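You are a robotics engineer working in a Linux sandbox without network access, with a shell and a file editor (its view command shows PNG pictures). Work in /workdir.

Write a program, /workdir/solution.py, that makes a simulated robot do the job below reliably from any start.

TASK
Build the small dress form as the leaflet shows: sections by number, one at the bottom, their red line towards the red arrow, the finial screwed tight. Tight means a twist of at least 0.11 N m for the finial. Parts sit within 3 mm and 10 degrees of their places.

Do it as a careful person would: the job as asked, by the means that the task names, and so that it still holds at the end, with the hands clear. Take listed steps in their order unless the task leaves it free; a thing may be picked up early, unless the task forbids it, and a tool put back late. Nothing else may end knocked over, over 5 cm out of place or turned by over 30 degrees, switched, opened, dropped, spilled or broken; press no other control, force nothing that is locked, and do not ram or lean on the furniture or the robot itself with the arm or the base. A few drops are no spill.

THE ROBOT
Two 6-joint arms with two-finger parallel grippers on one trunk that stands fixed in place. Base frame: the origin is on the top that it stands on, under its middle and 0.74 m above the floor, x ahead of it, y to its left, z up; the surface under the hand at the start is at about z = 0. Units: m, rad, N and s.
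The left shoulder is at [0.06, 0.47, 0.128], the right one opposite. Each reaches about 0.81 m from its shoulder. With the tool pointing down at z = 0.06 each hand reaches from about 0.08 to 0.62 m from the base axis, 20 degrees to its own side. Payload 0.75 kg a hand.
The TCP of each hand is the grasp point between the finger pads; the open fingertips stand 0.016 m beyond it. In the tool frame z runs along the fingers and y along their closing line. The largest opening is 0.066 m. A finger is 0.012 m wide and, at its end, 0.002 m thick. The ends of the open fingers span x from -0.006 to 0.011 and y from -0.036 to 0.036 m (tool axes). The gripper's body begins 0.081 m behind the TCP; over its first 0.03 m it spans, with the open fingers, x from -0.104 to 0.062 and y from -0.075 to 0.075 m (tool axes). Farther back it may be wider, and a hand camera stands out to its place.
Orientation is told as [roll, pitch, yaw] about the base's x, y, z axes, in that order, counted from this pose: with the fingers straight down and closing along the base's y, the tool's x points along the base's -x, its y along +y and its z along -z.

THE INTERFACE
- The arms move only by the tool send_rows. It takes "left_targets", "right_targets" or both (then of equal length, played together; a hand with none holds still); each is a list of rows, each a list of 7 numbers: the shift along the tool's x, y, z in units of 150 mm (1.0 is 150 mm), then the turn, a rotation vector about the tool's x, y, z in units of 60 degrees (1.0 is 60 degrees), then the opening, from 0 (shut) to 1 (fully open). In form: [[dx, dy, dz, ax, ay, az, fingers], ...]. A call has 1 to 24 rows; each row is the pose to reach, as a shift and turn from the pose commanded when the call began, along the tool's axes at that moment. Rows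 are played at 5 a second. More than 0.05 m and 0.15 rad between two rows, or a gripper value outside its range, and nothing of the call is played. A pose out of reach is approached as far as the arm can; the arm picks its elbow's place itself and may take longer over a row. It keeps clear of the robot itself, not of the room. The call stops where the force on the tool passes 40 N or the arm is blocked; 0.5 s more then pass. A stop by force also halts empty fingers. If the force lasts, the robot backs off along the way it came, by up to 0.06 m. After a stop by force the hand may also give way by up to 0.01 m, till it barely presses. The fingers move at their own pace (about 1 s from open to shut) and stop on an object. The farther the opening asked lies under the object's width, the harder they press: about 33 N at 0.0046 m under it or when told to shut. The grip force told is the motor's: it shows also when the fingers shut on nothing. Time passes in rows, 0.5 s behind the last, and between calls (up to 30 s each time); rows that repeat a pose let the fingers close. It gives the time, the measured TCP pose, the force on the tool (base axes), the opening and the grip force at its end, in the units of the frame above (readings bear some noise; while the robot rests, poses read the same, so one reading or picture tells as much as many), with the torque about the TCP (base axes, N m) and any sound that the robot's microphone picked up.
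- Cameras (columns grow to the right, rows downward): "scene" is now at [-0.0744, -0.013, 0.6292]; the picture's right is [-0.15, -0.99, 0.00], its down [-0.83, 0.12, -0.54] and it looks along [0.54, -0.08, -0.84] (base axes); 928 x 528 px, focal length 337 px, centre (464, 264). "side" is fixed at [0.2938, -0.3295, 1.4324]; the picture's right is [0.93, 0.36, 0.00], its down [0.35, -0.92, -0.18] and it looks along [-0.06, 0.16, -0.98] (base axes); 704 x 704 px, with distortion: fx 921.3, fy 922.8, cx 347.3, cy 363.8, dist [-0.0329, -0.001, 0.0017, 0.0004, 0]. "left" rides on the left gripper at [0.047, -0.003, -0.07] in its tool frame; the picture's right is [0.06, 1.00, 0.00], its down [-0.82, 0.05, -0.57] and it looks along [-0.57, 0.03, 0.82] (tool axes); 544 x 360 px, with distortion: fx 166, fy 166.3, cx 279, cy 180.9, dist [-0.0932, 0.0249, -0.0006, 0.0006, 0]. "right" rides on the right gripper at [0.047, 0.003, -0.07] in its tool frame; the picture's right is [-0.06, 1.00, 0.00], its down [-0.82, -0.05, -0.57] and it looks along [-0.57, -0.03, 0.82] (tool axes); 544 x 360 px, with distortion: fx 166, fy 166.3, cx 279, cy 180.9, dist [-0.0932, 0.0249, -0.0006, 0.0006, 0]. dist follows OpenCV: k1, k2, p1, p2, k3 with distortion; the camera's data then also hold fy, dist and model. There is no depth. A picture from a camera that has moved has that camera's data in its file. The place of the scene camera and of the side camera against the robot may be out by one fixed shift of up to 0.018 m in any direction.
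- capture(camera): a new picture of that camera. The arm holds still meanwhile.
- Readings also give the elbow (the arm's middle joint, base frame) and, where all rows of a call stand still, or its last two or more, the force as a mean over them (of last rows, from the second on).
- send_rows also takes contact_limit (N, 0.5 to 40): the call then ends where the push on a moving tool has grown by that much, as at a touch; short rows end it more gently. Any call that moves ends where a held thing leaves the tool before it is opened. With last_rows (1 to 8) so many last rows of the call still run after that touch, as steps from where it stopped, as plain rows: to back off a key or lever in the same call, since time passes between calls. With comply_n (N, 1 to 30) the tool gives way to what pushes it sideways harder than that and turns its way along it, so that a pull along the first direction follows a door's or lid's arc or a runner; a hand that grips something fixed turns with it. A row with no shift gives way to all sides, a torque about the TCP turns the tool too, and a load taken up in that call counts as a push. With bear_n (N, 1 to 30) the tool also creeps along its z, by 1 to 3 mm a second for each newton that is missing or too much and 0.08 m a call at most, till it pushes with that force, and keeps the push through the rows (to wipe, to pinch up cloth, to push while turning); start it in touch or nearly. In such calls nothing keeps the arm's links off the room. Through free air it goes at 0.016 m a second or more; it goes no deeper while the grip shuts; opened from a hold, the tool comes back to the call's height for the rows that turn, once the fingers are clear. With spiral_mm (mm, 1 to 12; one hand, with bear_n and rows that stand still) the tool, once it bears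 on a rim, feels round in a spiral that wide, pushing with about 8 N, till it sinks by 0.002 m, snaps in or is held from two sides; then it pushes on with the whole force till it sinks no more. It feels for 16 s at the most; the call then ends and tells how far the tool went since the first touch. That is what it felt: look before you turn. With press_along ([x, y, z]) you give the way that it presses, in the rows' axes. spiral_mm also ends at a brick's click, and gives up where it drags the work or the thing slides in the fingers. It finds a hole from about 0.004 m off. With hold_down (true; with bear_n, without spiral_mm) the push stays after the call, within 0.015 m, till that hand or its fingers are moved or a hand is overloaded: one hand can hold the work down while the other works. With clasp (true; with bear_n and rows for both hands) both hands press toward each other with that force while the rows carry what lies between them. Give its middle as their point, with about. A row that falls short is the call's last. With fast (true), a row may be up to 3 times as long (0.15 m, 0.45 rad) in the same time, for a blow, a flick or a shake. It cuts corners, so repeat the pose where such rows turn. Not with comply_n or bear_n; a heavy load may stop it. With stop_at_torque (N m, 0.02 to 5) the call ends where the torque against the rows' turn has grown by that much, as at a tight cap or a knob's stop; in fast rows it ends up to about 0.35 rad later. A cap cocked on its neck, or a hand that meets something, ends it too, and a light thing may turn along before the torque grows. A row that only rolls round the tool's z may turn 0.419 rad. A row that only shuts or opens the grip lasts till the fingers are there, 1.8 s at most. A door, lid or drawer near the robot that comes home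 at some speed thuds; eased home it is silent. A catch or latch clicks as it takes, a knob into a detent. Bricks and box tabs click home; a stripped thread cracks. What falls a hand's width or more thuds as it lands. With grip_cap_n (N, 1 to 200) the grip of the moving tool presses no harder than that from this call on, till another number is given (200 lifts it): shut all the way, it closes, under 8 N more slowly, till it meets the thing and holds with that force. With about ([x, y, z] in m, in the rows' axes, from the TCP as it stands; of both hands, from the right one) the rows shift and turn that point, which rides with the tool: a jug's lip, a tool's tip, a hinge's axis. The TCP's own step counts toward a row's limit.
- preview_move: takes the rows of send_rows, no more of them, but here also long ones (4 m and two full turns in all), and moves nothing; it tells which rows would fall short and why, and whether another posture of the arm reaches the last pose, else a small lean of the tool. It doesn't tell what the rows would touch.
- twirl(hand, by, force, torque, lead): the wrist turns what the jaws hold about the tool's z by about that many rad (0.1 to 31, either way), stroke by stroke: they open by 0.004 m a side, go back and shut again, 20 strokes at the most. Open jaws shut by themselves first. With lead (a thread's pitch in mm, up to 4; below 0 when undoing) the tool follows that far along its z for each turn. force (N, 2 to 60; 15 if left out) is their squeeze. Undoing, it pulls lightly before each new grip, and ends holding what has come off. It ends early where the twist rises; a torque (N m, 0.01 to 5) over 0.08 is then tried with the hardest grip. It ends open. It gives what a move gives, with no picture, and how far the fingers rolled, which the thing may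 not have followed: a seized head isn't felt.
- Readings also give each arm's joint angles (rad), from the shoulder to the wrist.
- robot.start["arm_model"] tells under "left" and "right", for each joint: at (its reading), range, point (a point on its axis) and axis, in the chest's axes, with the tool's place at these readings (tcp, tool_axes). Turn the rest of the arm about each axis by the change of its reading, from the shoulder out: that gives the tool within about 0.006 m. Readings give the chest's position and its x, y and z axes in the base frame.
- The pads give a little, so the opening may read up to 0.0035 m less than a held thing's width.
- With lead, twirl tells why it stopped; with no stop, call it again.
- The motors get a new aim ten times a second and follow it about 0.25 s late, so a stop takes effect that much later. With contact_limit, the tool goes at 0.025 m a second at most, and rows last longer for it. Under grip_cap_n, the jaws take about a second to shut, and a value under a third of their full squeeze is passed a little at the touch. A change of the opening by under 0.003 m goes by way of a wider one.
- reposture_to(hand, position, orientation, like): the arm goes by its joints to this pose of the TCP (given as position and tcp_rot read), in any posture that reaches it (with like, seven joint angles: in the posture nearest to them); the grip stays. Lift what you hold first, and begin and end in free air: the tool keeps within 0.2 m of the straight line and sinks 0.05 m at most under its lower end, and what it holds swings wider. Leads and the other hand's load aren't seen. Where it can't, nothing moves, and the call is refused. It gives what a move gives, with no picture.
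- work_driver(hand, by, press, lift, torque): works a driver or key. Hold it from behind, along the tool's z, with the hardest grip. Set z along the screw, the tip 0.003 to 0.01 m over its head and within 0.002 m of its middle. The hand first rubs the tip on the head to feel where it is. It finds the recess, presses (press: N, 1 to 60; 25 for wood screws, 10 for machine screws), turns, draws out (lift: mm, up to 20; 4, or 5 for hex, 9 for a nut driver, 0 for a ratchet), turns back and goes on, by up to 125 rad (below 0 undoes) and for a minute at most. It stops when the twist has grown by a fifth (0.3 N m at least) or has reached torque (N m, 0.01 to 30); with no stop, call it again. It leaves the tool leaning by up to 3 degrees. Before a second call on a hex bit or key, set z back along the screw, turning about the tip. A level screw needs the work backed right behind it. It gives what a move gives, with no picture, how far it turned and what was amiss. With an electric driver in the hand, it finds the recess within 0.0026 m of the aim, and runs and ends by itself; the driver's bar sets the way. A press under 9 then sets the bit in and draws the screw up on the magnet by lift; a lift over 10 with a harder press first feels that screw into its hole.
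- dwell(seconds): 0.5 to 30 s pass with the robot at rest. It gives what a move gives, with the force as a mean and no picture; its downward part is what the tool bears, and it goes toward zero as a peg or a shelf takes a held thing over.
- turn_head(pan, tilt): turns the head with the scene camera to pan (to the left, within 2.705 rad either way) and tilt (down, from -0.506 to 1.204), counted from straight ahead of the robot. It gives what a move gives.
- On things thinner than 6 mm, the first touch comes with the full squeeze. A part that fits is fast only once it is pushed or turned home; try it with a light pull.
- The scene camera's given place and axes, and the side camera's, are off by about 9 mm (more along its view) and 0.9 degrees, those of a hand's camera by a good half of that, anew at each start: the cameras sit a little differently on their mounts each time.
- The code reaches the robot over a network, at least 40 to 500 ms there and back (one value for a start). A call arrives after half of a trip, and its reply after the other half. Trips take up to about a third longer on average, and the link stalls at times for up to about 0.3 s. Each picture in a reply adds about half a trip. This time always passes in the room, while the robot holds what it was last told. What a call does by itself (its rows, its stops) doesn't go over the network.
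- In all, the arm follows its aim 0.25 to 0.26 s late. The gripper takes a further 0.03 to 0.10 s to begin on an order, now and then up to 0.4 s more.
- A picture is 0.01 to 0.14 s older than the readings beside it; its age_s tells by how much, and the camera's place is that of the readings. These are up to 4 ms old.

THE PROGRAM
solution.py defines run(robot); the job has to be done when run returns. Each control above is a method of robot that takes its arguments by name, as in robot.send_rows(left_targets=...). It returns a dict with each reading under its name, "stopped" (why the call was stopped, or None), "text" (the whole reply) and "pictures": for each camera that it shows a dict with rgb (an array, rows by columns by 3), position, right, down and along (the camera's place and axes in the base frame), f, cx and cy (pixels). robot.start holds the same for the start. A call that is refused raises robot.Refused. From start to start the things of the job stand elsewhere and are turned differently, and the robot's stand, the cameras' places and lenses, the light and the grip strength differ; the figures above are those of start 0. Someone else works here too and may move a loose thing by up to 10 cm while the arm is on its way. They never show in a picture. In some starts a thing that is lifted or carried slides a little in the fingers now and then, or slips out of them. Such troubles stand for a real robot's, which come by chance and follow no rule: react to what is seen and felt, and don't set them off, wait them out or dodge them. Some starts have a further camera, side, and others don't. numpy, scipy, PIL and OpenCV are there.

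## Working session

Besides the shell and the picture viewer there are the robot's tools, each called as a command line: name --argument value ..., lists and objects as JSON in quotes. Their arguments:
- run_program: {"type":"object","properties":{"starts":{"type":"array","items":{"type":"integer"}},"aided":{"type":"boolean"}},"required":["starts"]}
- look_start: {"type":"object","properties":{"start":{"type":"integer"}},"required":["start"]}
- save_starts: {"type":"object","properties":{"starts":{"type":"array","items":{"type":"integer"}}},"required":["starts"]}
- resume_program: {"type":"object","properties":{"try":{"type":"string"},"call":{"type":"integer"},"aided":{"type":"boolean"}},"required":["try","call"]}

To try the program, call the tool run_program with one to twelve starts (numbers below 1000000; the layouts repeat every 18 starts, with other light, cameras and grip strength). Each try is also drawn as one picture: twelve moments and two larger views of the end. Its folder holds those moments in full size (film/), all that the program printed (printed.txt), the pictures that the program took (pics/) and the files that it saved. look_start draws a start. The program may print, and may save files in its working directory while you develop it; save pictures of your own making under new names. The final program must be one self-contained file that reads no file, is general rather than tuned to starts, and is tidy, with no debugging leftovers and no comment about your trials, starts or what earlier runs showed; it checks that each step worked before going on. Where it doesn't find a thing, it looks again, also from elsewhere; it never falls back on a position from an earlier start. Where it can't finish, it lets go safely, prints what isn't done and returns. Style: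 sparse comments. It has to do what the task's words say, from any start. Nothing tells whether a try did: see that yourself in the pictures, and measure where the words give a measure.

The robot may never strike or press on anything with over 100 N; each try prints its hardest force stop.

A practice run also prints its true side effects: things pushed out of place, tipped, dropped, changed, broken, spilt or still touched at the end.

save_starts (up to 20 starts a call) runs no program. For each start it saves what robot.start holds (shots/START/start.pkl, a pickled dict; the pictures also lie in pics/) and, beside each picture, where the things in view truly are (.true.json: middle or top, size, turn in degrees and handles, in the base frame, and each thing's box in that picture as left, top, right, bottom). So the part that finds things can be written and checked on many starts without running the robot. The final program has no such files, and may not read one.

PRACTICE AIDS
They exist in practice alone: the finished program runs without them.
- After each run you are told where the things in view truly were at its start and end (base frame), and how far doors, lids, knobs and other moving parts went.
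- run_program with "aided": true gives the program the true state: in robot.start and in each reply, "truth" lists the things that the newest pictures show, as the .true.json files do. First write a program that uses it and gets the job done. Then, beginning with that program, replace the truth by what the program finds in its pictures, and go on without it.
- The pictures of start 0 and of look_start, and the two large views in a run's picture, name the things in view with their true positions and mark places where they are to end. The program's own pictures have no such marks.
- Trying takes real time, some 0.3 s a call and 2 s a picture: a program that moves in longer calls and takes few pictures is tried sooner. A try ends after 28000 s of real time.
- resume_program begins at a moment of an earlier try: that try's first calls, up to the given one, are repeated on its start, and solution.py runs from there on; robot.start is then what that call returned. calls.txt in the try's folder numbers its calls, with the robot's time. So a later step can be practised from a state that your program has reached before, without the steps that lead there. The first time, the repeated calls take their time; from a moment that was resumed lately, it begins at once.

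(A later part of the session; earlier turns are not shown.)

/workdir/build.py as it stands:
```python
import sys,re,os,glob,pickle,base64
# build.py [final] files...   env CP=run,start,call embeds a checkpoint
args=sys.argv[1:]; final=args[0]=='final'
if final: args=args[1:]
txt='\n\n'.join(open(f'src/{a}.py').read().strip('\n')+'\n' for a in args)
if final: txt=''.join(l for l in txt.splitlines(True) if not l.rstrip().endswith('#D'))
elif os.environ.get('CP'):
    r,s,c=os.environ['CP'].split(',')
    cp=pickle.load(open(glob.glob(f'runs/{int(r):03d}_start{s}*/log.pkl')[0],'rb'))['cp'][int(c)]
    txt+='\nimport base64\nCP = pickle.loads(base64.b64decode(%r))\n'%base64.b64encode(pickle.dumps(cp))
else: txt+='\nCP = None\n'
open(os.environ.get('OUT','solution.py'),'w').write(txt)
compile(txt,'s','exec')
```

run_program --starts '[300,301,302,303,304,305,306,307,308,309,310,311]'

```text
start 300: the program ran to its end; ended at 1032 s after 465 calls; force stops 0; side effects: none; picture: runs/044_start300/film.png
truly, at the start (base frame, m): wooden spacer middle [0.326, -0.491, 0.02], turned -1.0 degrees; thigh section middle [0.379, -0.266, 0.02], turned -50.0 degrees; hip section middle [0.327, 0.149, 0.02], turned 117.0 degrees; belly section middle [0.365, -0.142, 0.02], turned -89.0 degrees; waist section middle [0.378, 0.35, 0.02], turned 159.0 degrees; rib section middle [0.198, -0.332, 0.02], turned 16.0 degrees; bust section middle [0.21, 0.334, 0.02], turned 112.0 degrees; shoulder section middle [0.249, -0.207, 0.02], turned 95.0 degrees; neck piece middle [0.23, 0.158, 0.018], turned -137.0 degrees; square pole middle [0.402, 0.16, 0.133], turned -90.0 degrees; finial middle [0.491, -0.363, 0.014], turned 92.0 degrees; form foot middle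 [0.282, 0.0, 0.026], turned -90.0 degrees; dress form kit board middle [0.332, 0.0, 0.022], turned -90.0 degrees; dress form leaflet middle [0.604, -0.063, 0.133], turned -85.0 degrees
truly, at the end (base frame, m): wooden spacer middle [0.282, 0.0, 0.063], turned -174.0 degrees; thigh section middle [0.284, 0.0, 0.094], turned -94.0 degrees; hip section middle [0.284, 0.0, 0.116], turned -94.0 degrees; belly section middle [0.282, 0.0, 0.138], turned -94.0 degrees; waist section middle [0.28, 0.0, 0.16], turned -94.0 degrees; rib section middle [0.277, 0.0, 0.181], turned -92.0 degrees; bust section middle [0.277, 0.0, 0.203], turned -94.0 degrees; shoulder section middle [0.281, 0.0, 0.225], turned -92.0 degrees; neck piece middle [0.282, 0.0, 0.245], turned 115.0 degrees; square pole middle [0.282, 0.0, 0.143], turned -93.0 degrees; finial middle [0.282, 0.0, 0.272], turned 110.0 degrees
The dress form is built and its finial is tight.

start 301: the program ran to its end; ended at 1118 s after 468 calls; force stops 0; side effects: none; picture: runs/044_start301/film.png
truly, at the start (base frame, m): wooden spacer middle [0.469, -0.13, 0.029], turned 74.0 degrees; thigh section middle [0.338, -0.255, 0.02], turned 73.0 degrees; hip section middle [0.248, 0.194, 0.02], turned -147.0 degrees; belly section middle [0.362, -0.15, 0.02], turned 74.0 degrees; waist section middle [0.46, 0.349, 0.02], turned -26.0 degrees; rib section middle [0.198, -0.36, 0.02], turned 127.0 degrees; bust section middle [0.307, 0.304, 0.02], turned -150.0 degrees; shoulder section middle [0.217, -0.18, 0.02], turned 51.0 degrees; neck piece middle [0.208, 0.365, 0.018], turned 171.0 degrees; square pole middle [0.402, 0.16, 0.133], turned -90.0 degrees; finial middle [0.466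, -0.396, 0.025], turned -142.0 degrees; form foot middle [0.282, 0.0, 0.026], turned -90.0 degrees; dress form kit board middle [0.332, 0.0, 0.022], turned -90.0 degrees; dress form leaflet middle [0.615, 0.031, 0.133], turned -88.0 degrees
truly, at the end (base frame, m): wooden spacer middle [0.283, 0.0, 0.063], turned -138.0 degrees; thigh section middle [0.284, 0.0, 0.094], turned -92.0 degrees; hip section middle [0.283, 0.0, 0.116], turned -94.0 degrees; belly section middle [0.282, 0.0, 0.138], turned -93.0 degrees; waist section middle [0.28, 0.0, 0.16], turned -93.0 degrees; rib section middle [0.277, 0.0, 0.181], turned -91.0 degrees; bust section middle [0.277, 0.0, 0.203], turned -94.0 degrees; shoulder section middle [0.281, 0.0, 0.225], turned -92.0 degrees; neck piece middle [0.281, 0.0, 0.245], turned 19.0 degrees; square pole middle [0.282, 0.0, 0.143], turned -93.0 degrees; finial middle [0.281, 0.0, 0.272], turned -159.0 degrees
The dress form is built and its finial is tight.

start 302: the program ran to its end; ended at 1151 s after 475 calls; force stops 0; side effects: none; picture: runs/044_start302/film.png
truly, at the start (base frame, m): wooden spacer middle [0.388, -0.337, 0.029], turned -166.0 degrees; thigh section middle [0.318, -0.227, 0.02], turned -97.0 degrees; hip section middle [0.131, 0.225, 0.018], turned 25.0 degrees; belly section middle [0.323, -0.094, 0.02], turned -28.0 degrees; waist section middle [0.375, 0.393, 0.02], turned 83.0 degrees; rib section middle [0.169, -0.31, 0.02], turned -38.0 degrees; bust section middle [0.185, 0.341, 0.02], turned 4.0 degrees; shoulder section middle [0.152, -0.131, 0.02], turned 123.0 degrees; neck piece middle [0.367, 0.469, 0.018], turned -167.0 degrees; square pole middle [0.352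, 0.21, 0.133], turned -90.0 degrees; finial middle [0.301, -0.444, 0.016], turned -170.0 degrees; form foot middle [0.232, 0.05, 0.026], turned -90.0 degrees; dress form kit board middle [0.282, 0.05, 0.022], turned -90.0 degrees; dress form leaflet middle [0.558, 0.048, 0.133], turned -87.0 degrees
truly, at the end (base frame, m): wooden spacer middle [0.232, 0.05, 0.063], turned 153.0 degrees; thigh section middle [0.234, 0.05, 0.094], turned -93.0 degrees; hip section middle [0.234, 0.05, 0.116], turned -93.0 degrees; belly section middle [0.232, 0.05, 0.138], turned -93.0 degrees; waist section middle [0.23, 0.05, 0.16], turned -93.0 degrees; rib section middle [0.227, 0.05, 0.181], turned -94.0 degrees; bust section middle [0.227, 0.05, 0.203], turned -96.0 degrees; shoulder section middle [0.231, 0.05, 0.225], turned -92.0 degrees; neck piece middle [0.232, 0.049, 0.245], turned 171.0 degrees; square pole middle [0.232, 0.05, 0.143], turned -94.0 degrees; finial middle [0.232, 0.05, 0.272], turned 173.0 degrees
The dress form is built and its finial is tight.

start 303: the program ran to its end; ended at 977 s after 436 calls; force stops 0; side effects: none; picture: runs/044_start303/film.png
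truly, at the start (base frame, m): wooden spacer middle [0.25, -0.558, 0.02], turned 175.0 degrees; thigh section middle [0.477, -0.313, 0.019], turned 10.0 degrees; hip section middle [0.332, 0.143, 0.02], turned 178.0 degrees; belly section middle [0.442, -0.148, 0.02], turned -103.0 degrees; waist section middle [0.46, 0.225, 0.02], turned -43.0 degrees; rib section middle [0.292, -0.393, 0.02], turned 126.0 degrees; bust section middle [0.301, 0.277, 0.02], turned -163.0 degrees; shoulder section middle [0.266, -0.244, 0.02], turned -7.0 degrees; neck piece middle [0.154, 0.233, 0.009], turned 25.0 degrees; square pole middle [0.402, 0.11, 0.133], turned -90.0 degrees; finial middle [0.416, -0.44, 0.025], turned -94.0 degrees; form foot middle [0.282, -0.05, 0.026], turned -90.0 degrees; dress form kit board middle [0.332, -0.05, 0.022], turned -90.0 degrees; dress form leaflet middle [0.601, -0.045, 0.133], turned -92.0 degrees
truly, at the end (base frame, m): wooden spacer middle [0.282, -0.05, 0.063], turned -174.0 degrees; thigh section middle [0.284, -0.05, 0.094], turned -93.0 degrees; hip section middle [0.284, -0.05, 0.116], turned -94.0 degrees; belly section middle [0.282, -0.05, 0.138], turned -94.0 degrees; waist section middle [0.28, -0.05, 0.16], turned -94.0 degrees; rib section middle [0.277, -0.05, 0.181], turned -92.0 degrees; bust section middle [0.277, -0.05, 0.203], turned -96.0 degrees; shoulder section middle [0.281, -0.05, 0.225], turned -92.0 degrees; neck piece middle [0.282, -0.05, 0.245], turned 81.0 degrees; square pole middle [0.282, -0.05, 0.143], turned -93.0 degrees; finial middle [0.282, -0.05, 0.272], turned 83.0 degrees
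The dress form is built and its finial is tight.

start 304: the program ran to its end; ended at 993 s after 459 calls; force stops 0; side effects: none; picture: runs/044_start304/film.png
truly, at the start (base frame, m): wooden spacer middle [0.269, -0.39, 0.029], turned 38.0 degrees; thigh section middle [0.421, -0.294, 0.02], turned -103.0 degrees; hip section middle [0.239, 0.194, 0.02], turned 60.0 degrees; belly section middle [0.359, -0.122, 0.02], turned -98.0 degrees; waist section middle [0.406, 0.277, 0.02], turned -91.0 degrees; rib section middle [0.179, -0.354, 0.02], turned 24.0 degrees; bust section middle [0.185, 0.309, 0.02], turned 172.0 degrees; shoulder section middle [0.239, -0.16, 0.02], turned -53.0 degrees; neck piece middle [0.431, 0.346, 0.014], turned 154.0 degrees; square pole middle [0.352, 0.16, 0.133], turned -90.0 degrees; finial middle [0.315, -0.527, 0.016], turned 13.0 degrees; form foot middle [0.232, 0.0, 0.026], turned -90.0 degrees; dress form kit board middle [0.282, 0.0, 0.022], turned -90.0 degrees; dress form leaflet middle [0.55, -0.001, 0.133], turned -91.0 degrees
truly, at the end (base frame, m): wooden spacer middle [0.233, 0.0, 0.063], turned 8.0 degrees; thigh section middle [0.234, 0.0, 0.094], turned -92.0 degrees; hip section middle [0.234, 0.0, 0.116], turned -92.0 degrees; belly section middle [0.232, 0.0, 0.138], turned -93.0 degrees; waist section middle [0.23, 0.0, 0.16], turned -93.0 degrees; rib section middle [0.227, 0.0, 0.181], turned -92.0 degrees; bust section middle [0.227, 0.0, 0.203], turned -95.0 degrees; shoulder section middle [0.231, 0.0, 0.225], turned -93.0 degrees; neck piece middle [0.232, 0.0, 0.245], turned -39.0 degrees; square pole middle [0.232, 0.0, 0.143], turned -93.0 degrees; finial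 middle [0.232, 0.0, 0.272], turned 10.0 degrees
Trying again: the section 7 has slipped in the fingers.
The dress form is built and its finial is tight.

start 305: the program ran to its end; ended at 1073 s after 475 calls; force stops 0; side effects: none; picture: runs/044_start305/film.png
truly, at the start (base frame, m): wooden spacer middle [0.17, -0.377, 0.029], turned -90.0 degrees; thigh section middle [0.299, -0.224, 0.02], turned -17.0 degrees; hip section middle [0.24, 0.14, 0.02], turned 148.0 degrees; belly section middle [0.368, -0.089, 0.02], turned 129.0 degrees; waist section middle [0.26, 0.245, 0.02], turned 169.0 degrees; rib section middle [0.155, -0.297, 0.02], turned -51.0 degrees; bust section middle [0.145, 0.273, 0.02], turned -37.0 degrees; shoulder section middle [0.13, -0.147, 0.018], turned -44.0 degrees; neck piece middle [0.115, 0.103, 0.009], turned 179.0 degrees; square pole middle [0.352, 0.16, 0.133], turned -90.0 degrees; finial middle [0.362, -0.347, 0.025], turned 108.0 degrees; dress form kit board middle [0.282, 0.0, 0.022], turned -90.0 degrees; form foot middle [0.232, 0.0, 0.026], turned -90.0 degrees; dress form leaflet middle [0.567, -0.006, 0.133], turned -86.0 degrees
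truly, at the end (base frame, m): wooden spacer middle [0.232, 0.0, 0.063], turned 71.0 degrees; thigh section middle [0.234, 0.0, 0.094], turned -93.0 degrees; hip section middle [0.234, 0.0, 0.116], turned -92.0 degrees; belly section middle [0.232, 0.0, 0.138], turned -93.0 degrees; waist section middle [0.23, 0.0, 0.16], turned -93.0 degrees; rib section middle [0.227, 0.0, 0.181], turned -92.0 degrees; bust section middle [0.227, 0.0, 0.203], turned -93.0 degrees; shoulder section middle [0.231, 0.0, 0.225], turned -93.0 degrees; neck piece middle [0.232, 0.0, 0.245], turned -123.0 degrees; square pole middle [0.232, 0.0, 0.143], turned -93.0 degrees; finial middle [0.232, 0.0, 0.272], turned -92.0 degrees
The dress form is built and its finial is tight.

start 306: the program ran to its end; ended at 1147 s after 487 calls; force stops 0; side effects: none; picture: runs/044_start306/film.png
truly, at the start (base frame, m): wooden spacer middle [0.147, -0.269, 0.02], turned -94.0 degrees; thigh section middle [0.353, -0.309, 0.02], turned -165.0 degrees; hip section middle [0.188, 0.165, 0.019], turned -109.0 degrees; belly section middle [0.392, -0.155, 0.02], turned -165.0 degrees; waist section middle [0.438, 0.346, 0.02], turned 123.0 degrees; rib section middle [0.228, -0.353, 0.02], turned -130.0 degrees; bust section middle [0.333, 0.217, 0.02], turned 100.0 degrees; shoulder section middle [0.217, -0.165, 0.02], turned 132.0 degrees; neck piece middle [0.46, 0.145, 0.018], turned -14.0 degrees; square pole middle [0.402, 0.16, 0.133], turned -90.0 degrees; finial middle [0.221, -0.479, 0.016], turned 179.0 degrees; form foot middle [0.282, 0.0, 0.026], turned -90.0 degrees; dress form kit board middle [0.332, 0.0, 0.022], turned -90.0 degrees; dress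 form leaflet middle [0.616, 0.04, 0.133], turned -86.0 degrees
truly, at the end (base frame, m): wooden spacer middle [0.281, 0.0, 0.063], turned -175.0 degrees; thigh section middle [0.284, 0.0, 0.094], turned -93.0 degrees; hip section middle [0.284, 0.0, 0.116], turned -94.0 degrees; belly section middle [0.282, 0.0, 0.138], turned -93.0 degrees; waist section middle [0.28, 0.0, 0.16], turned -93.0 degrees; rib section middle [0.277, 0.0, 0.181], turned -92.0 degrees; bust section middle [0.278, 0.0, 0.203], turned -93.0 degrees; shoulder section middle [0.281, 0.0, 0.225], turned -93.0 degrees; neck piece middle [0.282, 0.0, 0.245], turned -9.0 degrees; square pole middle [0.282, 0.0, 0.143], turned -93.0 degrees; finial middle [0.282, 0.0, 0.272], turned 11.0 degrees
The dress form is built and its finial is tight.

start 307: the program ran to its end; ended at 1159 s after 509 calls; force stops 0; side effects: none; picture: runs/044_start307/film.png
truly, at the start (base frame, m): wooden spacer middle [0.449, -0.227, 0.015], turned 92.0 degrees; thigh section middle [0.297, -0.267, 0.02], turned 78.0 degrees; hip section middle [0.242, 0.19, 0.02], turned -36.0 degrees; belly section middle [0.301, -0.154, 0.02], turned -121.0 degrees; waist section middle [0.322, 0.301, 0.02], turned 179.0 degrees; rib section middle [0.138, -0.234, 0.019], turned -145.0 degrees; bust section middle [0.136, 0.314, 0.019], turned 145.0 degrees; shoulder section middle [0.163, -0.117, 0.02], turned 139.0 degrees; neck piece middle [0.264, 0.357, 0.018], turned -175.0 degrees; square pole middle [0.352, 0.21, 0.133], turned -90.0 degrees; finial middle [0.373, -0.379, 0.025], turned -52.0 degrees; dress form kit board middle [0.282, 0.05, 0.022], turned -90.0 degrees; form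 foot middle [0.232, 0.05, 0.026], turned -90.0 degrees; dress form leaflet middle [0.565, 0.159, 0.133], turned -92.0 degrees
truly, at the end (base frame, m): wooden spacer middle [0.232, 0.05, 0.063], turned -144.0 degrees; thigh section middle [0.234, 0.05, 0.094], turned -93.0 degrees; hip section middle [0.234, 0.05, 0.116], turned -93.0 degrees; belly section middle [0.232, 0.05, 0.138], turned -93.0 degrees; waist section middle [0.23, 0.05, 0.16], turned -93.0 degrees; rib section middle [0.227, 0.05, 0.181], turned -93.0 degrees; bust section middle [0.227, 0.05, 0.203], turned -94.0 degrees; shoulder section middle [0.231, 0.05, 0.225], turned -93.0 degrees; neck piece middle [0.231, 0.05, 0.245], turned -179.0 degrees; square pole middle [0.232, 0.05, 0.143], turned -93.0 degrees; finial middle [0.232, 0.05, 0.272], turned 110.0 degrees; dress form leaflet middle [0.565, 0.159, 0.133], turned -92.0 degrees
The dress form is built and its finial is tight.

start 308: the program ran to its end; ended at 1033 s after 477 calls; force stops 0; side effects: none; picture: runs/044_start308/film.png
truly, at the start (base frame, m): wooden spacer middle [0.455, -0.17, 0.029], turned -73.0 degrees; thigh section middle [0.325, -0.284, 0.02], turned 101.0 degrees; hip section middle [0.292, 0.159, 0.02], turned -56.0 degrees; belly section middle [0.344, -0.133, 0.02], turned -60.0 degrees; waist section middle [0.323, 0.303, 0.02], turned -1.0 degrees; rib section middle [0.225, -0.3, 0.02], turned 14.0 degrees; bust section middle [0.166, 0.272, 0.016], turned -179.0 degrees; shoulder section middle [0.201, -0.134, 0.02], turned 168.0 degrees; neck piece middle [0.258, 0.273, 0.018], turned -90.0 degrees; square pole middle [0.402, 0.16, 0.133], turned -90.0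 degrees; finial middle [0.503, -0.324, 0.013], turned 88.0 degrees; form foot middle [0.282, 0.0, 0.026], turned -90.0 degrees; dress form kit board middle [0.332, 0.0, 0.022], turned -90.0 degrees; dress form leaflet middle [0.6, 0.028, 0.133], turned -86.0 degrees
truly, at the end (base frame, m): wooden spacer middle [0.282, 0.0, 0.063], turned 91.0 degrees; thigh section middle [0.284, 0.0, 0.094], turned -92.0 degrees; hip section middle [0.284, 0.0, 0.116], turned -93.0 degrees; belly section middle [0.282, 0.0, 0.138], turned -93.0 degrees; waist section middle [0.28, 0.0, 0.16], turned -93.0 degrees; rib section middle [0.277, 0.0, 0.181], turned -93.0 degrees; bust section middle [0.277, 0.0, 0.203], turned -94.0 degrees; shoulder section middle [0.281, 0.0, 0.225], turned -93.0 degrees; neck piece middle [0.282, 0.0, 0.245], turned -62.0 degrees; square pole middle [0.282, 0.0, 0.143], turned -93.0 degrees; finial middle [0.282, 0.0, 0.272], turned 137.0 degrees
The dress form is built and its finial is tight.

start 309: the program ran to its end; ended at 1175 s after 492 calls; force stops 0; side effects: none; picture: runs/044_start309/film.png
truly, at the start (base frame, m): wooden spacer middle [0.345, -0.291, 0.029], turned -141.0 degrees; thigh section middle [0.381, -0.203, 0.02], turned 120.0 degrees; hip section middle [0.307, 0.157, 0.02], turned -131.0 degrees; belly section middle [0.437, -0.092, 0.02], turned 69.0 degrees; waist section middle [0.483, 0.302, 0.018], turned -175.0 degrees; rib section middle [0.238, -0.262, 0.02], turned -164.0 degrees; bust section middle [0.242, 0.327, 0.02], turned 26.0 degrees; shoulder section middle [0.255, -0.163, 0.02], turned -38.0 degrees; neck piece middle [0.167, 0.031, 0.009], turned 3.0 degrees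; square pole middle [0.402, 0.16, 0.133], turned -90.0 degrees; finial middle [0.412, -0.455, 0.014], turned 0.0 degrees; form foot middle [0.282, 0.0, 0.026], turned -90.0 degrees; dress form kit board middle [0.332, 0.0, 0.022], turned -90.0 degrees; dress form leaflet middle [0.606, -0.072, 0.133], turned -91.0 degrees
truly, at the end (base frame, m): wooden spacer middle [0.282, 0.0, 0.063], turned -176.0 degrees; thigh section middle [0.284, 0.0, 0.094], turned -93.0 degrees; hip section middle [0.284, 0.0, 0.116], turned -93.0 degrees; belly section middle [0.282, 0.0, 0.138], turned -93.0 degrees; waist section middle [0.28, 0.0, 0.16], turned -93.0 degrees; rib section middle [0.277, 0.0, 0.181], turned -93.0 degrees; bust section middle [0.278, 0.0, 0.203], turned -93.0 degrees; shoulder section middle [0.281, 0.0, 0.225], turned -93.0 degrees; neck piece middle [0.282, 0.0, 0.245], turned -77.0 degrees; square pole middle [0.282, 0.0, 0.143], turned -93.0 degrees; finial middle [0.282, 0.0, 0.272], turned 123.0 degrees
Trying again: the right arm stopped short (stopped in row 1 (right hand): the held thing left the tool; the commanded pose is now the measured one).
The dress form is built and its finial is tight.

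start 310: the program ran to its end; ended at 1039 s after 463 calls; force stops 0; side effects: none; picture: runs/044_start310/film.png
truly, at the start (base frame, m): wooden spacer middle [0.25, -0.413, 0.029], turned -22.0 degrees; thigh section middle [0.391, -0.229, 0.02], turned -99.0 degrees; hip section middle [0.242, 0.184, 0.02], turned 10.0 degrees; belly section middle [0.403, -0.038, 0.02], turned -68.0 degrees; waist section middle [0.387, 0.248, 0.02], turned -96.0 degrees; rib section middle [0.254, -0.277, 0.02], turned 22.0 degrees; bust section middle [0.348, 0.39, 0.02], turned 21.0 degrees; shoulder section middle [0.22, -0.164, 0.02], turned 154.0 degrees; neck piece middle [0.43, 0.387, 0.018], turned -21.0 degrees; square pole middle [0.402, 0.16, 0.133], turned -90.0 degrees; finial middle [0.493, -0.322, 0.014], turned 90.0 degrees; form foot middle [0.282, 0.0, 0.026], turned -90.0 degrees; dress form kit board middle [0.332, 0.0, 0.022], turned -90.0 degrees; dress form leaflet middle [0.607, -0.019, 0.133], turned -94.0 degrees
truly, at the end (base frame, m): wooden spacer middle [0.282, 0.0, 0.063], turned -65.0 degrees; thigh section middle [0.284, 0.0, 0.094], turned -93.0 degrees; hip section middle [0.283, 0.0, 0.116], turned -94.0 degrees; belly section middle [0.282, 0.0, 0.138], turned -94.0 degrees; waist section middle [0.28, 0.0, 0.16], turned -94.0 degrees; rib section middle [0.277, 0.0, 0.181], turned -93.0 degrees; bust section middle [0.277, 0.0, 0.203], turned -94.0 degrees; shoulder section middle [0.281, 0.0, 0.225], turned -94.0 degrees; neck piece middle [0.281, 0.0, 0.245], turned -24.0 degrees; square pole middle [0.282, 0.0, 0.143], turned -93.0 degrees; finial middle [0.282, 0.0, 0.272], turned 114.0 degrees
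Trying again: the section 2 has slipped in the fingers.
The dress form is built and its finial is tight.

start 311: the program ran to its end; ended at 1176 s after 489 calls; force stops 0; side effects: none; picture: runs/044_start311/film.png
truly, at the start (base frame, m): wooden spacer middle [0.052, -0.248, 0.02], turned -120.0 degrees; thigh section middle [0.483, -0.318, 0.018], turned -175.0 degrees; hip section middle [0.283, 0.199, 0.02], turned -153.0 degrees; belly section middle [0.426, -0.191, 0.02], turned 73.0 degrees; waist section middle [0.397, 0.264, 0.02], turned -35.0 degrees; rib section middle [0.32, -0.305, 0.02], turned -130.0 degrees; bust section middle [0.25, 0.342, 0.02], turned 55.0 degrees; shoulder section middle [0.262, -0.155, 0.02], turned -80.0 degrees; neck piece middle [0.446, 0.333, 0.018], turned 32.0 degrees; square pole middle [0.402, 0.16, 0.133], turned -90.0 degrees; finial middle [0.415, -0.415, 0.025], turned 149.0 degrees; form foot middle [0.282, 0.0, 0.026], turned -90.0 degrees; dress form kit board middle [0.332, 0.0, 0.022], turned -90.0 degrees; dress form leaflet middle [0.614, 0.038, 0.133], turned -89.0 degrees
truly, at the end (base frame, m): wooden spacer middle [0.281, 0.0, 0.063], turned 133.0 degrees; thigh section middle [0.283, 0.0, 0.094], turned -93.0 degrees; hip section middle [0.283, 0.0, 0.116], turned -93.0 degrees; belly section middle [0.282, 0.0, 0.138], turned -93.0 degrees; waist section middle [0.28, 0.0, 0.16], turned -92.0 degrees; rib section middle [0.276, 0.0, 0.181], turned -94.0 degrees; bust section middle [0.277, 0.001, 0.203], turned -95.0 degrees; shoulder section middle [0.28, 0.0, 0.225], turned -94.0 degrees; neck piece middle [0.281, 0.0, 0.245], turned -108.0 degrees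; square pole middle [0.281, 0.0, 0.143], turned -92.0 degrees; finial middle [0.281, 0.0, 0.272], turned 133.0 degrees
The dress form is built and its finial is tight.
```

```bash
cd /workdir; rm -rf old/src_044; cp -r src old/src_044; grep -n "left the tool" runs/044_start309/calls.txt | cut -c1-200; cat pc.sh; ls runs/044_start309/film
```

```text
#!/bin/bash
# pc.sh RUN START from_call to_call : calls with picture names
d=runs/$(printf %03d $1)_start$2
python3 - $d $3 $4 <<'P'
import sys,os
d,a,b=sys.argv[1],int(sys.argv[2]),int(sys.argv[3])
pics=iter(sorted(f[:-4] for f in os.listdir(d+'/pics') if f.endswith('png') and not f.startswith('000')))
for l in open(d+'/calls.txt'):
    w=l.split(); n=next(pics) if w[3]=='capture' else w[3][:4]
    if a<=int(w[0])<=b: print(w[0],'%.0f'%float(w[1]),n,end='; ')
P
00_0s.png
01_85s.png
02_131s.png
03_223s.png
04_371s.png
05_468s.png
06_572s.png
07_638s.png
08_757s.png
09_998s.png
10_1108s.png
11_1175s.png
```

View /workdir/runs/044_start309/film.png

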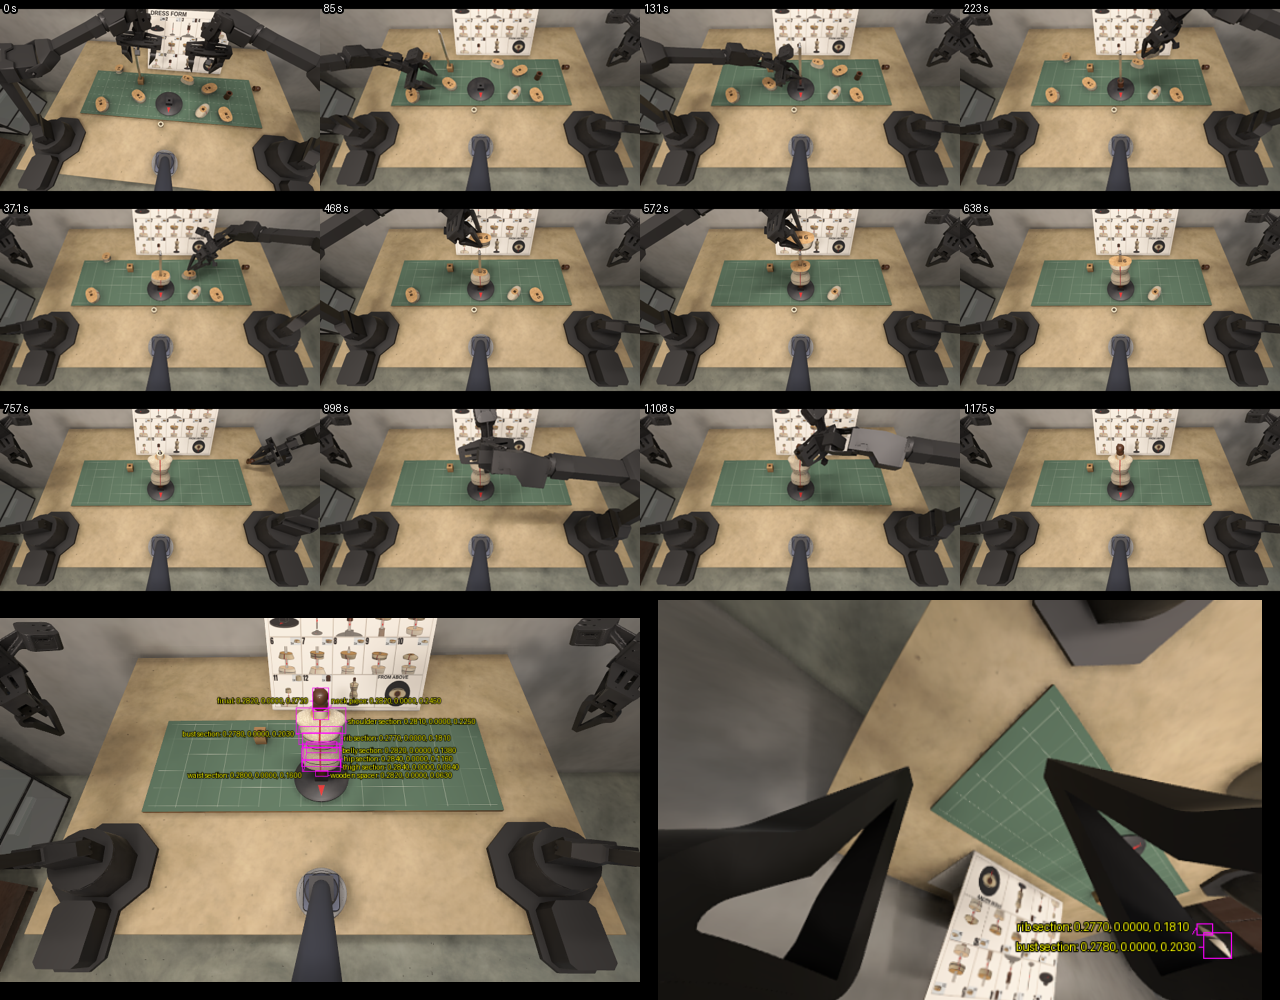

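```bash
cd /workdir && head -3 runs/044_start309/calls.txt | cut -c1-200; grep -n -i "stop" runs/044_start309/calls.txt | cut -c1-200 | head; ./pc.sh 44 309 305 400; python3 build.py base dbg arm kit see plan bench job x0
```

```text
1 1.3 s turn_head
2 1.5 s capture
3 6.9 s send_rows
305 681 send; 306 683 send; 307 685 send; 308 687 send; 309 689 send; 310 691 send; 311 693 send; 312 694 send; 313 696 send; 314 696 351_right; 315 700 send; 316 700 353_scene; 317 701 prev; 318 706 send; 319 707 356_left; 320 709 send; 321 711 send; 322 713 send; 323 715 send; 324 720 send; 325 721 362_left; 326 721 363_scene; 327 725 send; 328 727 send; 329 729 send; 330 731 send; 331 732 send; 332 734 send; 333 736 send; 334 736 371_left; 335 740 send; 336 740 373_scene; 337 741 prev; 338 747 send; 339 748 send; 340 749 377_right; 341 751 send; 342 754 send; 343 755 send; 344 757 send; 345 757 382_scene; 346 763 send; 347 766 send; 348 768 send; 349 770 send; 350 771 send; 351 772 prev; 352 775 send; 353 776 390_right; 354 778 send; 355 780 send; 356 782 send; 357 784 send; 358 789 send; 359 789 396_right; 360 790 397_scene; 361 793 send; 362 796 send; 363 798 send; 364 800 send; 365 802 send; 366 804 send; 367 804 404_right; 368 808 send; 369 808 406_scene; 370 813 send; 371 814 408_right; 372 816 send; 373 817 send; 374 820 send; 375 822 send; 376 829 send; 377 831 send; 378 835 send; 379 837 send; 380 843 send; 381 845 send; 382 849 send; 383 851 send; 384 855 send; 385 857 send; 386 861 send; 387 863 send; 388 868 send; 389 871 send; 390 875 send; 391 876 send; 392 881 send; 393 883 send; 394 887 send; 395 889 send; 396 894 send; 397 896 send; 398 900 send; 399 902 send; 400 907 send; 
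```

run_program --starts '[233,234,235,236,237,238,239,240,241,242,243,244]' --aided true

```text
start 233: the program ran to its end; ended at 1210 s after 519 calls; force stops 0; side effects: none; picture: runs/045_start233/film.png
truly, at the start (base frame, m): wooden spacer middle [0.17, -0.377, 0.029], turned -90.0 degrees; thigh section middle [0.299, -0.224, 0.02], turned -17.0 degrees; hip section middle [0.24, 0.14, 0.02], turned 148.0 degrees; belly section middle [0.368, -0.089, 0.02], turned 129.0 degrees; waist section middle [0.26, 0.246, 0.02], turned 169.0 degrees; rib section middle [0.155, -0.297, 0.02], turned -51.0 degrees; bust section middle [0.145, 0.273, 0.02], turned -37.0 degrees; shoulder section middle [0.13, -0.147, 0.018], turned -44.0 degrees; neck piece middle [0.115, 0.103, 0.009], turned 179.0 degrees; square pole middle [0.352, 0.16, 0.133], turned -90.0 degrees; finial middle [0.362, -0.347, 0.025], turned 108.0 degrees; dress form kit board middle [0.282, 0.0, 0.022], turned -90.0 degrees; form foot middle [0.232, 0.0, 0.026], turned -90.0 degrees; dress form leaflet middle [0.567, -0.006, 0.133], turned -86.0 degrees
truly, at the end (base frame, m): wooden spacer middle [0.233, 0.0, 0.063], turned 74.0 degrees; thigh section middle [0.234, -0.001, 0.094], turned -94.0 degrees; hip section middle [0.234, 0.0, 0.116], turned -95.0 degrees; belly section middle [0.232, 0.0, 0.138], turned -95.0 degrees; waist section middle [0.23, 0.0, 0.16], turned -95.0 degrees; rib section middle [0.227, 0.0, 0.181], turned -94.0 degrees; bust section middle [0.227, 0.0, 0.203], turned -95.0 degrees; shoulder section middle [0.231, 0.0, 0.225], turned -93.0 degrees; neck piece middle [0.232, 0.0, 0.245], turned -124.0 degrees; square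 pole middle [0.232, 0.0, 0.143], turned -94.0 degrees; finial middle [0.231, 0.0, 0.272], turned -91.0 degrees
                                                                                                                                                                                                                                                                                                                                                                                                                                                                                                                                                                                                                                                                                                                                                                                                                                                                                                                                                                                                                                                                                                                                                                                                                                                                                                                                                                                                                                                                                                                                                                                                                                                                                                                                                                                                                                                                                                                                                                                                                                                                                                                                                                                                                                                                                                                                                                                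                                                                                                                                                                                                                  .

start 234: the program ran to its end; ended at 1140 s after 475 calls; force stops 0; side effects: none; picture: runs/045_start234/film.png
truly, at the start (base frame, m): wooden spacer middle [0.147, -0.269, 0.02], turned -94.0 degrees; thigh section middle [0.353, -0.309, 0.02], turned -165.0 degrees; hip section middle [0.188, 0.165, 0.019], turned -109.0 degrees; belly section middle [0.392, -0.155, 0.02], turned -165.0 degrees; waist section middle [0.438, 0.346, 0.02], turned 123.0 degrees; rib section middle [0.228, -0.353, 0.02], turned -130.0 degrees; bust section middle [0.333, 0.217, 0.02], turned 100.0 degrees; shoulder section middle [0.217, -0.165, 0.02], turned 132.0 degrees; neck piece middle [0.46, 0.145, 0.018], turned -14.0 degrees; square pole middle [0.402, 0.16, 0.133], turned -90.0 degrees; finial middle [0.221, -0.479, 0.016], turned 179.0 degrees; form foot middle [0.282, 0.0, 0.026], turned -90.0 degrees; dress form kit board middle [0.332, 0.0, 0.022], turned -90.0 degrees; dress form leaflet middle [0.616, 0.04, 0.133], turned -86.0 degrees
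truly, at the end (base frame, m): wooden spacer middle [0.282, 0.0, 0.063], turned 25.0 degrees; thigh section middle [0.284, 0.0, 0.094], turned -94.0 degrees; hip section middle [0.284, 0.0, 0.116], turned -95.0 degrees; belly section middle [0.282, 0.0, 0.138], turned -95.0 degrees; waist section middle [0.28, 0.0, 0.16], turned -95.0 degrees; rib section middle [0.277, 0.0, 0.181], turned -95.0 degrees; bust section middle [0.277, 0.0, 0.203], turned -95.0 degrees; shoulder section middle [0.281, 0.0, 0.225], turned -95.0 degrees; neck piece middle [0.282, 0.0, 0.245], turned -18.0 degrees; square pole middle [0.282, 0.0, 0.143], turned -93.0 degrees; finial middle [0.281, 0.0, 0.272], turned 142.0 degrees
                                                                                                                                                                                                                                                                                                                                                                                                                                                                                                                                                                                                                                                                                                                                                                                                                                                                                                                                                                                                                                                                                                                                                                                                                                                                                                                                                                                                                                                                                                                                                                                                                                                                                                                                               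                                                                                                                                                                                                                                                                                                                                                                                                                                                                                                                                                                                                                                                                                                                                                                                                                                                   .

start 235: the program ran to its end; ended at 1066 s after 469 calls; force stops 0; side effects: none; picture: runs/045_start235/film.png
truly, at the start (base frame, m): wooden spacer middle [0.449, -0.227, 0.015], turned 92.0 degrees; thigh section middle [0.297, -0.267, 0.02], turned 78.0 degrees; hip section middle [0.242, 0.19, 0.02], turned -36.0 degrees; belly section middle [0.301, -0.154, 0.02], turned -121.0 degrees; waist section middle [0.322, 0.301, 0.02], turned 179.0 degrees; rib section middle [0.138, -0.234, 0.019], turned -145.0 degrees; bust section middle [0.136, 0.314, 0.019], turned 145.0 degrees; shoulder section middle [0.163, -0.117, 0.02], turned 139.0 degrees; neck piece middle [0.264, 0.357, 0.018], turned -175.0 degrees; square pole middle [0.352, 0.21, 0.133], turned -90.0 degrees; finial middle [0.373, -0.379, 0.025], turned -52.0 degrees; form foot middle [0.232, 0.05, 0.026], turned -90.0 degrees; dress form kit board middle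 [0.282, 0.05, 0.022], turned -90.0 degrees; dress form leaflet middle [0.565, 0.159, 0.133], turned -92.0 degrees
truly, at the end (base frame, m): wooden spacer middle [0.232, 0.05, 0.063], turned 139.0 degrees; thigh section middle [0.234, 0.05, 0.094], turned -94.0 degrees; hip section middle [0.234, 0.05, 0.116], turned -94.0 degrees; belly section middle [0.232, 0.05, 0.138], turned -95.0 degrees; waist section middle [0.23, 0.05, 0.16], turned -96.0 degrees; rib section middle [0.227, 0.05, 0.181], turned -92.0 degrees; bust section middle [0.227, 0.05, 0.203], turned -94.0 degrees; shoulder section middle [0.231, 0.05, 0.225], turned -93.0 degrees; neck piece middle [0.232, 0.05, 0.245], turned 60.0 degrees; square pole middle [0.232, 0.05, 0.143], turned -93.0 degrees; finial middle [0.232, 0.05, 0.272], turned -70.0 degrees
                                                                                                                                                                                                                                                                                                                                                                                                                                                                                                                                                                                                                                                                                                                                                                                                                                                                                                                                                                                                                                                                                                                                                                                                                                                                                                                                                                                                                                                                                                                                                                                                                 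                                                                                                                                                                                                                                                                                                                                                                                                                                                                                                                                                                                                                                                                                                                                                                                                                                                                                                                                                                                 .

start 236: the program ran to its end; ended at 1308 s after 485 calls; force stops 0; side effects: none; picture: runs/045_start236/film.png
truly, at the start (base frame, m): wooden spacer middle [0.455, -0.17, 0.029], turned -73.0 degrees; thigh section middle [0.325, -0.284, 0.02], turned 101.0 degrees; hip section middle [0.292, 0.159, 0.02], turned -56.0 degrees; belly section middle [0.344, -0.133, 0.02], turned -59.0 degrees; waist section middle [0.323, 0.303, 0.02], turned -1.0 degrees; rib section middle [0.225, -0.299, 0.02], turned 14.0 degrees; bust section middle [0.165, 0.272, 0.016], turned -179.0 degrees; shoulder section middle [0.201, -0.133, 0.02], turned 168.0 degrees; neck piece middle [0.258, 0.273, 0.018], turned -90.0 degrees; square pole middle [0.402, 0.16, 0.133], turned -90.0 degrees; finial middle [0.503, -0.323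, 0.013], turned 88.0 degrees; form foot middle [0.282, 0.0, 0.026], turned -90.0 degrees; dress form kit board middle [0.332, 0.0, 0.022], turned -90.0 degrees; dress form leaflet middle [0.6, 0.028, 0.133], turned -86.0 degrees
truly, at the end (base frame, m): wooden spacer middle [0.282, 0.001, 0.063], turned 90.0 degrees; thigh section middle [0.284, 0.0, 0.094], turned -93.0 degrees; hip section middle [0.284, 0.0, 0.116], turned -93.0 degrees; belly section middle [0.282, 0.0, 0.138], turned -94.0 degrees; waist section middle [0.28, 0.0, 0.16], turned -94.0 degrees; rib section middle [0.277, 0.0, 0.181], turned -93.0 degrees; bust section middle [0.278, 0.0, 0.203], turned -94.0 degrees; shoulder section middle [0.281, 0.0, 0.225], turned -93.0 degrees; neck piece middle [0.282, 0.0, 0.245], turned -60.0 degrees; square pole middle [0.282, 0.0, 0.143], turned -93.0 degrees; finial middle [0.282, 0.0, 0.272], turned -60.0 degrees
                                                                                                                                                                                                                                                                                                                                                                                                                                                                                                                                                                                                                                                                                                                                                                                                                                                                                                                                                                                                                                                                                                                                                                                                                                                                                                                                                                                                                                                                                                       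                                                                                                                                                                                                                                                                                                                                                                                                                                                                                                                                                                                                                                                                                                                                                                                                                                                                                                                                                                                                                                                                                           .

start 237: the program ran to its end; ended at 1382 s after 534 calls; force stops 0; side effects: none; picture: runs/045_start237/film.png
truly, at the start (base frame, m): wooden spacer middle [0.345, -0.291, 0.029], turned -141.0 degrees; thigh section middle [0.381, -0.203, 0.02], turned 120.0 degrees; hip section middle [0.307, 0.157, 0.02], turned -131.0 degrees; belly section middle [0.437, -0.092, 0.02], turned 69.0 degrees; waist section middle [0.483, 0.302, 0.018], turned -175.0 degrees; rib section middle [0.238, -0.262, 0.02], turned -164.0 degrees; bust section middle [0.242, 0.327, 0.02], turned 26.0 degrees; shoulder section middle [0.255, -0.163, 0.02], turned -38.0 degrees; neck piece middle [0.167, 0.031, 0.009],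 turned 3.0 degrees; square pole middle [0.402, 0.16, 0.133], turned -90.0 degrees; finial middle [0.412, -0.455, 0.014], turned 0.0 degrees; form foot middle [0.282, 0.0, 0.026], turned -90.0 degrees; dress form kit board middle [0.332, 0.0, 0.022], turned -90.0 degrees; dress form leaflet middle [0.606, -0.072, 0.133], turned -91.0 degrees
truly, at the end (base frame, m): wooden spacer middle [0.282, 0.0, 0.063], turned -166.0 degrees; thigh section middle [0.284, 0.0, 0.094], turned -94.0 degrees; hip section middle [0.284, 0.0, 0.116], turned -94.0 degrees; belly section middle [0.282, 0.0, 0.138], turned -95.0 degrees; waist section middle [0.28, 0.0, 0.16], turned -95.0 degrees; rib section middle [0.277, 0.0, 0.181], turned -93.0 degrees; bust section middle [0.277, 0.0, 0.203], turned -95.0 degrees; shoulder section middle [0.281, 0.0, 0.225], turned -93.0 degrees; neck piece middle [0.281, 0.0, 0.245], turned -68.0 degrees; square pole middle [0.282, 0.0, 0.143], turned -94.0 degrees; finial middle [0.282, 0.0, 0.272], turned 119.0 degrees
                                                                                                                                                                                                                                                                                                                                                                                                                                                                                                                                                                                                                                                                                                                                                                                                                                                                                                                                                                                                                                                                                                                                                                                                                                                                                                                                                                                     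                                                                                                                                                                                                                                                                                                                                                                                                                                                                                                                                                                                                                                                                                                                                                                                                                                                                                                                                                                                                                                                                                                                                                                                                             .

start 238: the program ran to its end; ended at 1078 s after 435 calls; force stops 0; side effects: none; picture: runs/045_start238/film.png
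truly, at the start (base frame, m): wooden spacer middle [0.25, -0.413, 0.029], turned -22.0 degrees; thigh section middle [0.391, -0.229, 0.02], turned -99.0 degrees; hip section middle [0.242, 0.184, 0.02], turned 10.0 degrees; belly section middle [0.403, -0.038, 0.02], turned -68.0 degrees; waist section middle [0.386, 0.248, 0.02], turned -96.0 degrees; rib section middle [0.254, -0.277, 0.02], turned 22.0 degrees; bust section middle [0.347, 0.39, 0.02], turned 21.0 degrees; shoulder section middle [0.22, -0.163, 0.02], turned 154.0 degrees; neck piece middle [0.43, 0.387, 0.018], turned -21.0 degrees; square pole middle [0.402, 0.16, 0.133], turned -90.0 degrees; finial middle [0.493, -0.321, 0.014], turned 90.0 degrees; form foot middle [0.282, 0.0, 0.026], turned -90.0 degrees; dress form kit board middle [0.332, 0.0, 0.022], turned -90.0 degrees; dress form leaflet middle [0.607, -0.019, 0.133], turned -94.0 degrees
truly, at the end (base frame, m): wooden spacer middle [0.283, 0.0, 0.063], turned -54.0 degrees; thigh section middle [0.284, 0.0, 0.094], turned -93.0 degrees; hip section middle [0.284, 0.0, 0.116], turned -94.0 degrees; belly section middle [0.282, 0.0, 0.138], turned -94.0 degrees; waist section middle [0.28, 0.0, 0.16], turned -94.0 degrees; rib section middle [0.277, 0.0, 0.181], turned -92.0 degrees; bust section middle [0.277, 0.0, 0.203], turned -94.0 degrees; shoulder section middle [0.281, -0.001, 0.225], turned -93.0 degrees; neck piece middle [0.282, -0.001, 0.245], turned -38.0 degrees; square pole middle [0.282, 0.0, 0.143], turned -93.0 degrees; finial middle [0.282, 0.0, 0.272], turned 114.0 degrees
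                                                                                                                                                                                                                                                                                                                                                                                                                                                                                                                                                                                                                                                                                                                                                                                                                                                                                                                                                                                                                                                                                                                                                                                                                                                                                                                                                                                                                                                                                                                                                                                                                                                                                                                                                                                                                                                                                                                                                                                                                                                                                                                                                                                                                                                                                                                                                                                                                                                                                                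                                                                                                  .

start 239: the program ran to its end; ended at 1026 s after 479 calls; force stops 0; side effects: none; picture: runs/045_start239/film.png
truly, at the start (base frame, m): wooden spacer middle [0.051, -0.248, 0.02], turned -120.0 degrees; thigh section middle [0.483, -0.318, 0.018], turned -175.0 degrees; hip section middle [0.283, 0.199, 0.02], turned -153.0 degrees; belly section middle [0.426, -0.191, 0.02], turned 73.0 degrees; waist section middle [0.397, 0.264, 0.02], turned -35.0 degrees; rib section middle [0.319, -0.305, 0.02], turned -130.0 degrees; bust section middle [0.25, 0.342, 0.02], turned 55.0 degrees; shoulder section middle [0.262, -0.155, 0.02], turned -80.0 degrees; neck piece middle [0.446, 0.333, 0.018], turned 32.0 degrees; square pole middle [0.402, 0.16, 0.133], turned -90.0 degrees; finial middle [0.415, -0.415, 0.025], turned 149.0 degrees; form foot middle [0.282, 0.0, 0.026], turned -90.0 degrees; dress form kit board middle [0.332, 0.0, 0.022], turned -90.0 degrees; dress form leaflet middle [0.614, 0.038, 0.133], turned -89.0 degrees
truly, at the end (base frame, m): wooden spacer middle [0.281, 0.0, 0.063], turned -16.0 degrees; thigh section middle [0.284, 0.0, 0.094], turned -92.0 degrees; hip section middle [0.283, 0.0, 0.116], turned -93.0 degrees; belly section middle [0.282, 0.0, 0.138], turned -93.0 degrees; waist section middle [0.28, 0.0, 0.16], turned -91.0 degrees; rib section middle [0.277, 0.001, 0.181], turned -94.0 degrees; bust section middle [0.277, 0.0, 0.203], turned -94.0 degrees; shoulder section middle [0.281, 0.0, 0.225], turned -93.0 degrees; neck piece middle [0.281, 0.0, 0.245], turned -105.0 degrees; square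 pole middle [0.282, 0.0, 0.143], turned -93.0 degrees; finial middle [0.281, 0.0, 0.272], turned 131.0 degrees
                                                                                                                                                                                                                                                                                                                                                                                                                                                                                                                                                                                                                                                                                                                                                                                                                                                                                                                                                                                                                                                                                                                                                                                                                                                                                                                                                                                                                                                                                                                                                                                                                                                                                                                                                                                                                                                                                                                                                                                                                                                                                                                                                                                                                                                                                                                                                                                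                                                                                                                                                                                                                  .

start 240: the program ran to its end; ended at 1183 s after 527 calls; force stops 0; side effects: none; picture: runs/045_start240/film.png
truly, at the start (base frame, m): wooden spacer middle [0.448, -0.203, 0.015], turned 87.0 degrees; thigh section middle [0.322, -0.172, 0.02], turned 65.0 degrees; hip section middle [0.237, 0.193, 0.02], turned 101.0 degrees; belly section middle [0.38, -0.045, 0.02], turned -156.0 degrees; waist section middle [0.338, 0.426, 0.02], turned -5.0 degrees; rib section middle [0.237, -0.312, 0.02], turned 51.0 degrees; bust section middle [0.131, 0.33, 0.018], turned 41.0 degrees; shoulder section middle [0.215, -0.149, 0.02], turned 83.0 degrees; neck piece middle [0.416, 0.382, 0.018], turned 102.0 degrees; square pole middle [0.352, 0.21, 0.133], turned -90.0 degrees; finial middle [0.336, -0.411, 0.013], turned 176.0 degrees; form foot middle [0.232, 0.05, 0.026], turned -90.0 degrees; dress form kit board middle [0.282, 0.05, 0.022], turned -90.0 degrees; dress form leaflet middle [0.54, 0.121, 0.133], turned -91.0 degrees
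truly, at the end (base frame, m): wooden spacer middle [0.232, 0.05, 0.063], turned 94.0 degrees; thigh section middle [0.234, 0.05, 0.094], turned -93.0 degrees; hip section middle [0.233, 0.05, 0.116], turned -94.0 degrees; belly section middle [0.232, 0.05, 0.138], turned -93.0 degrees; waist section middle [0.23, 0.05, 0.16], turned -94.0 degrees; rib section middle [0.227, 0.05, 0.181], turned -92.0 degrees; bust section middle [0.227, 0.05, 0.203], turned -94.0 degrees; shoulder section middle [0.231, 0.05, 0.225], turned -92.0 degrees; neck piece middle [0.232, 0.05, 0.245], turned 85.0 degrees; square pole middle [0.232, 0.05, 0.143], turned -93.0 degrees; finial middle [0.231, 0.05, 0.272], turned -29.0 degrees
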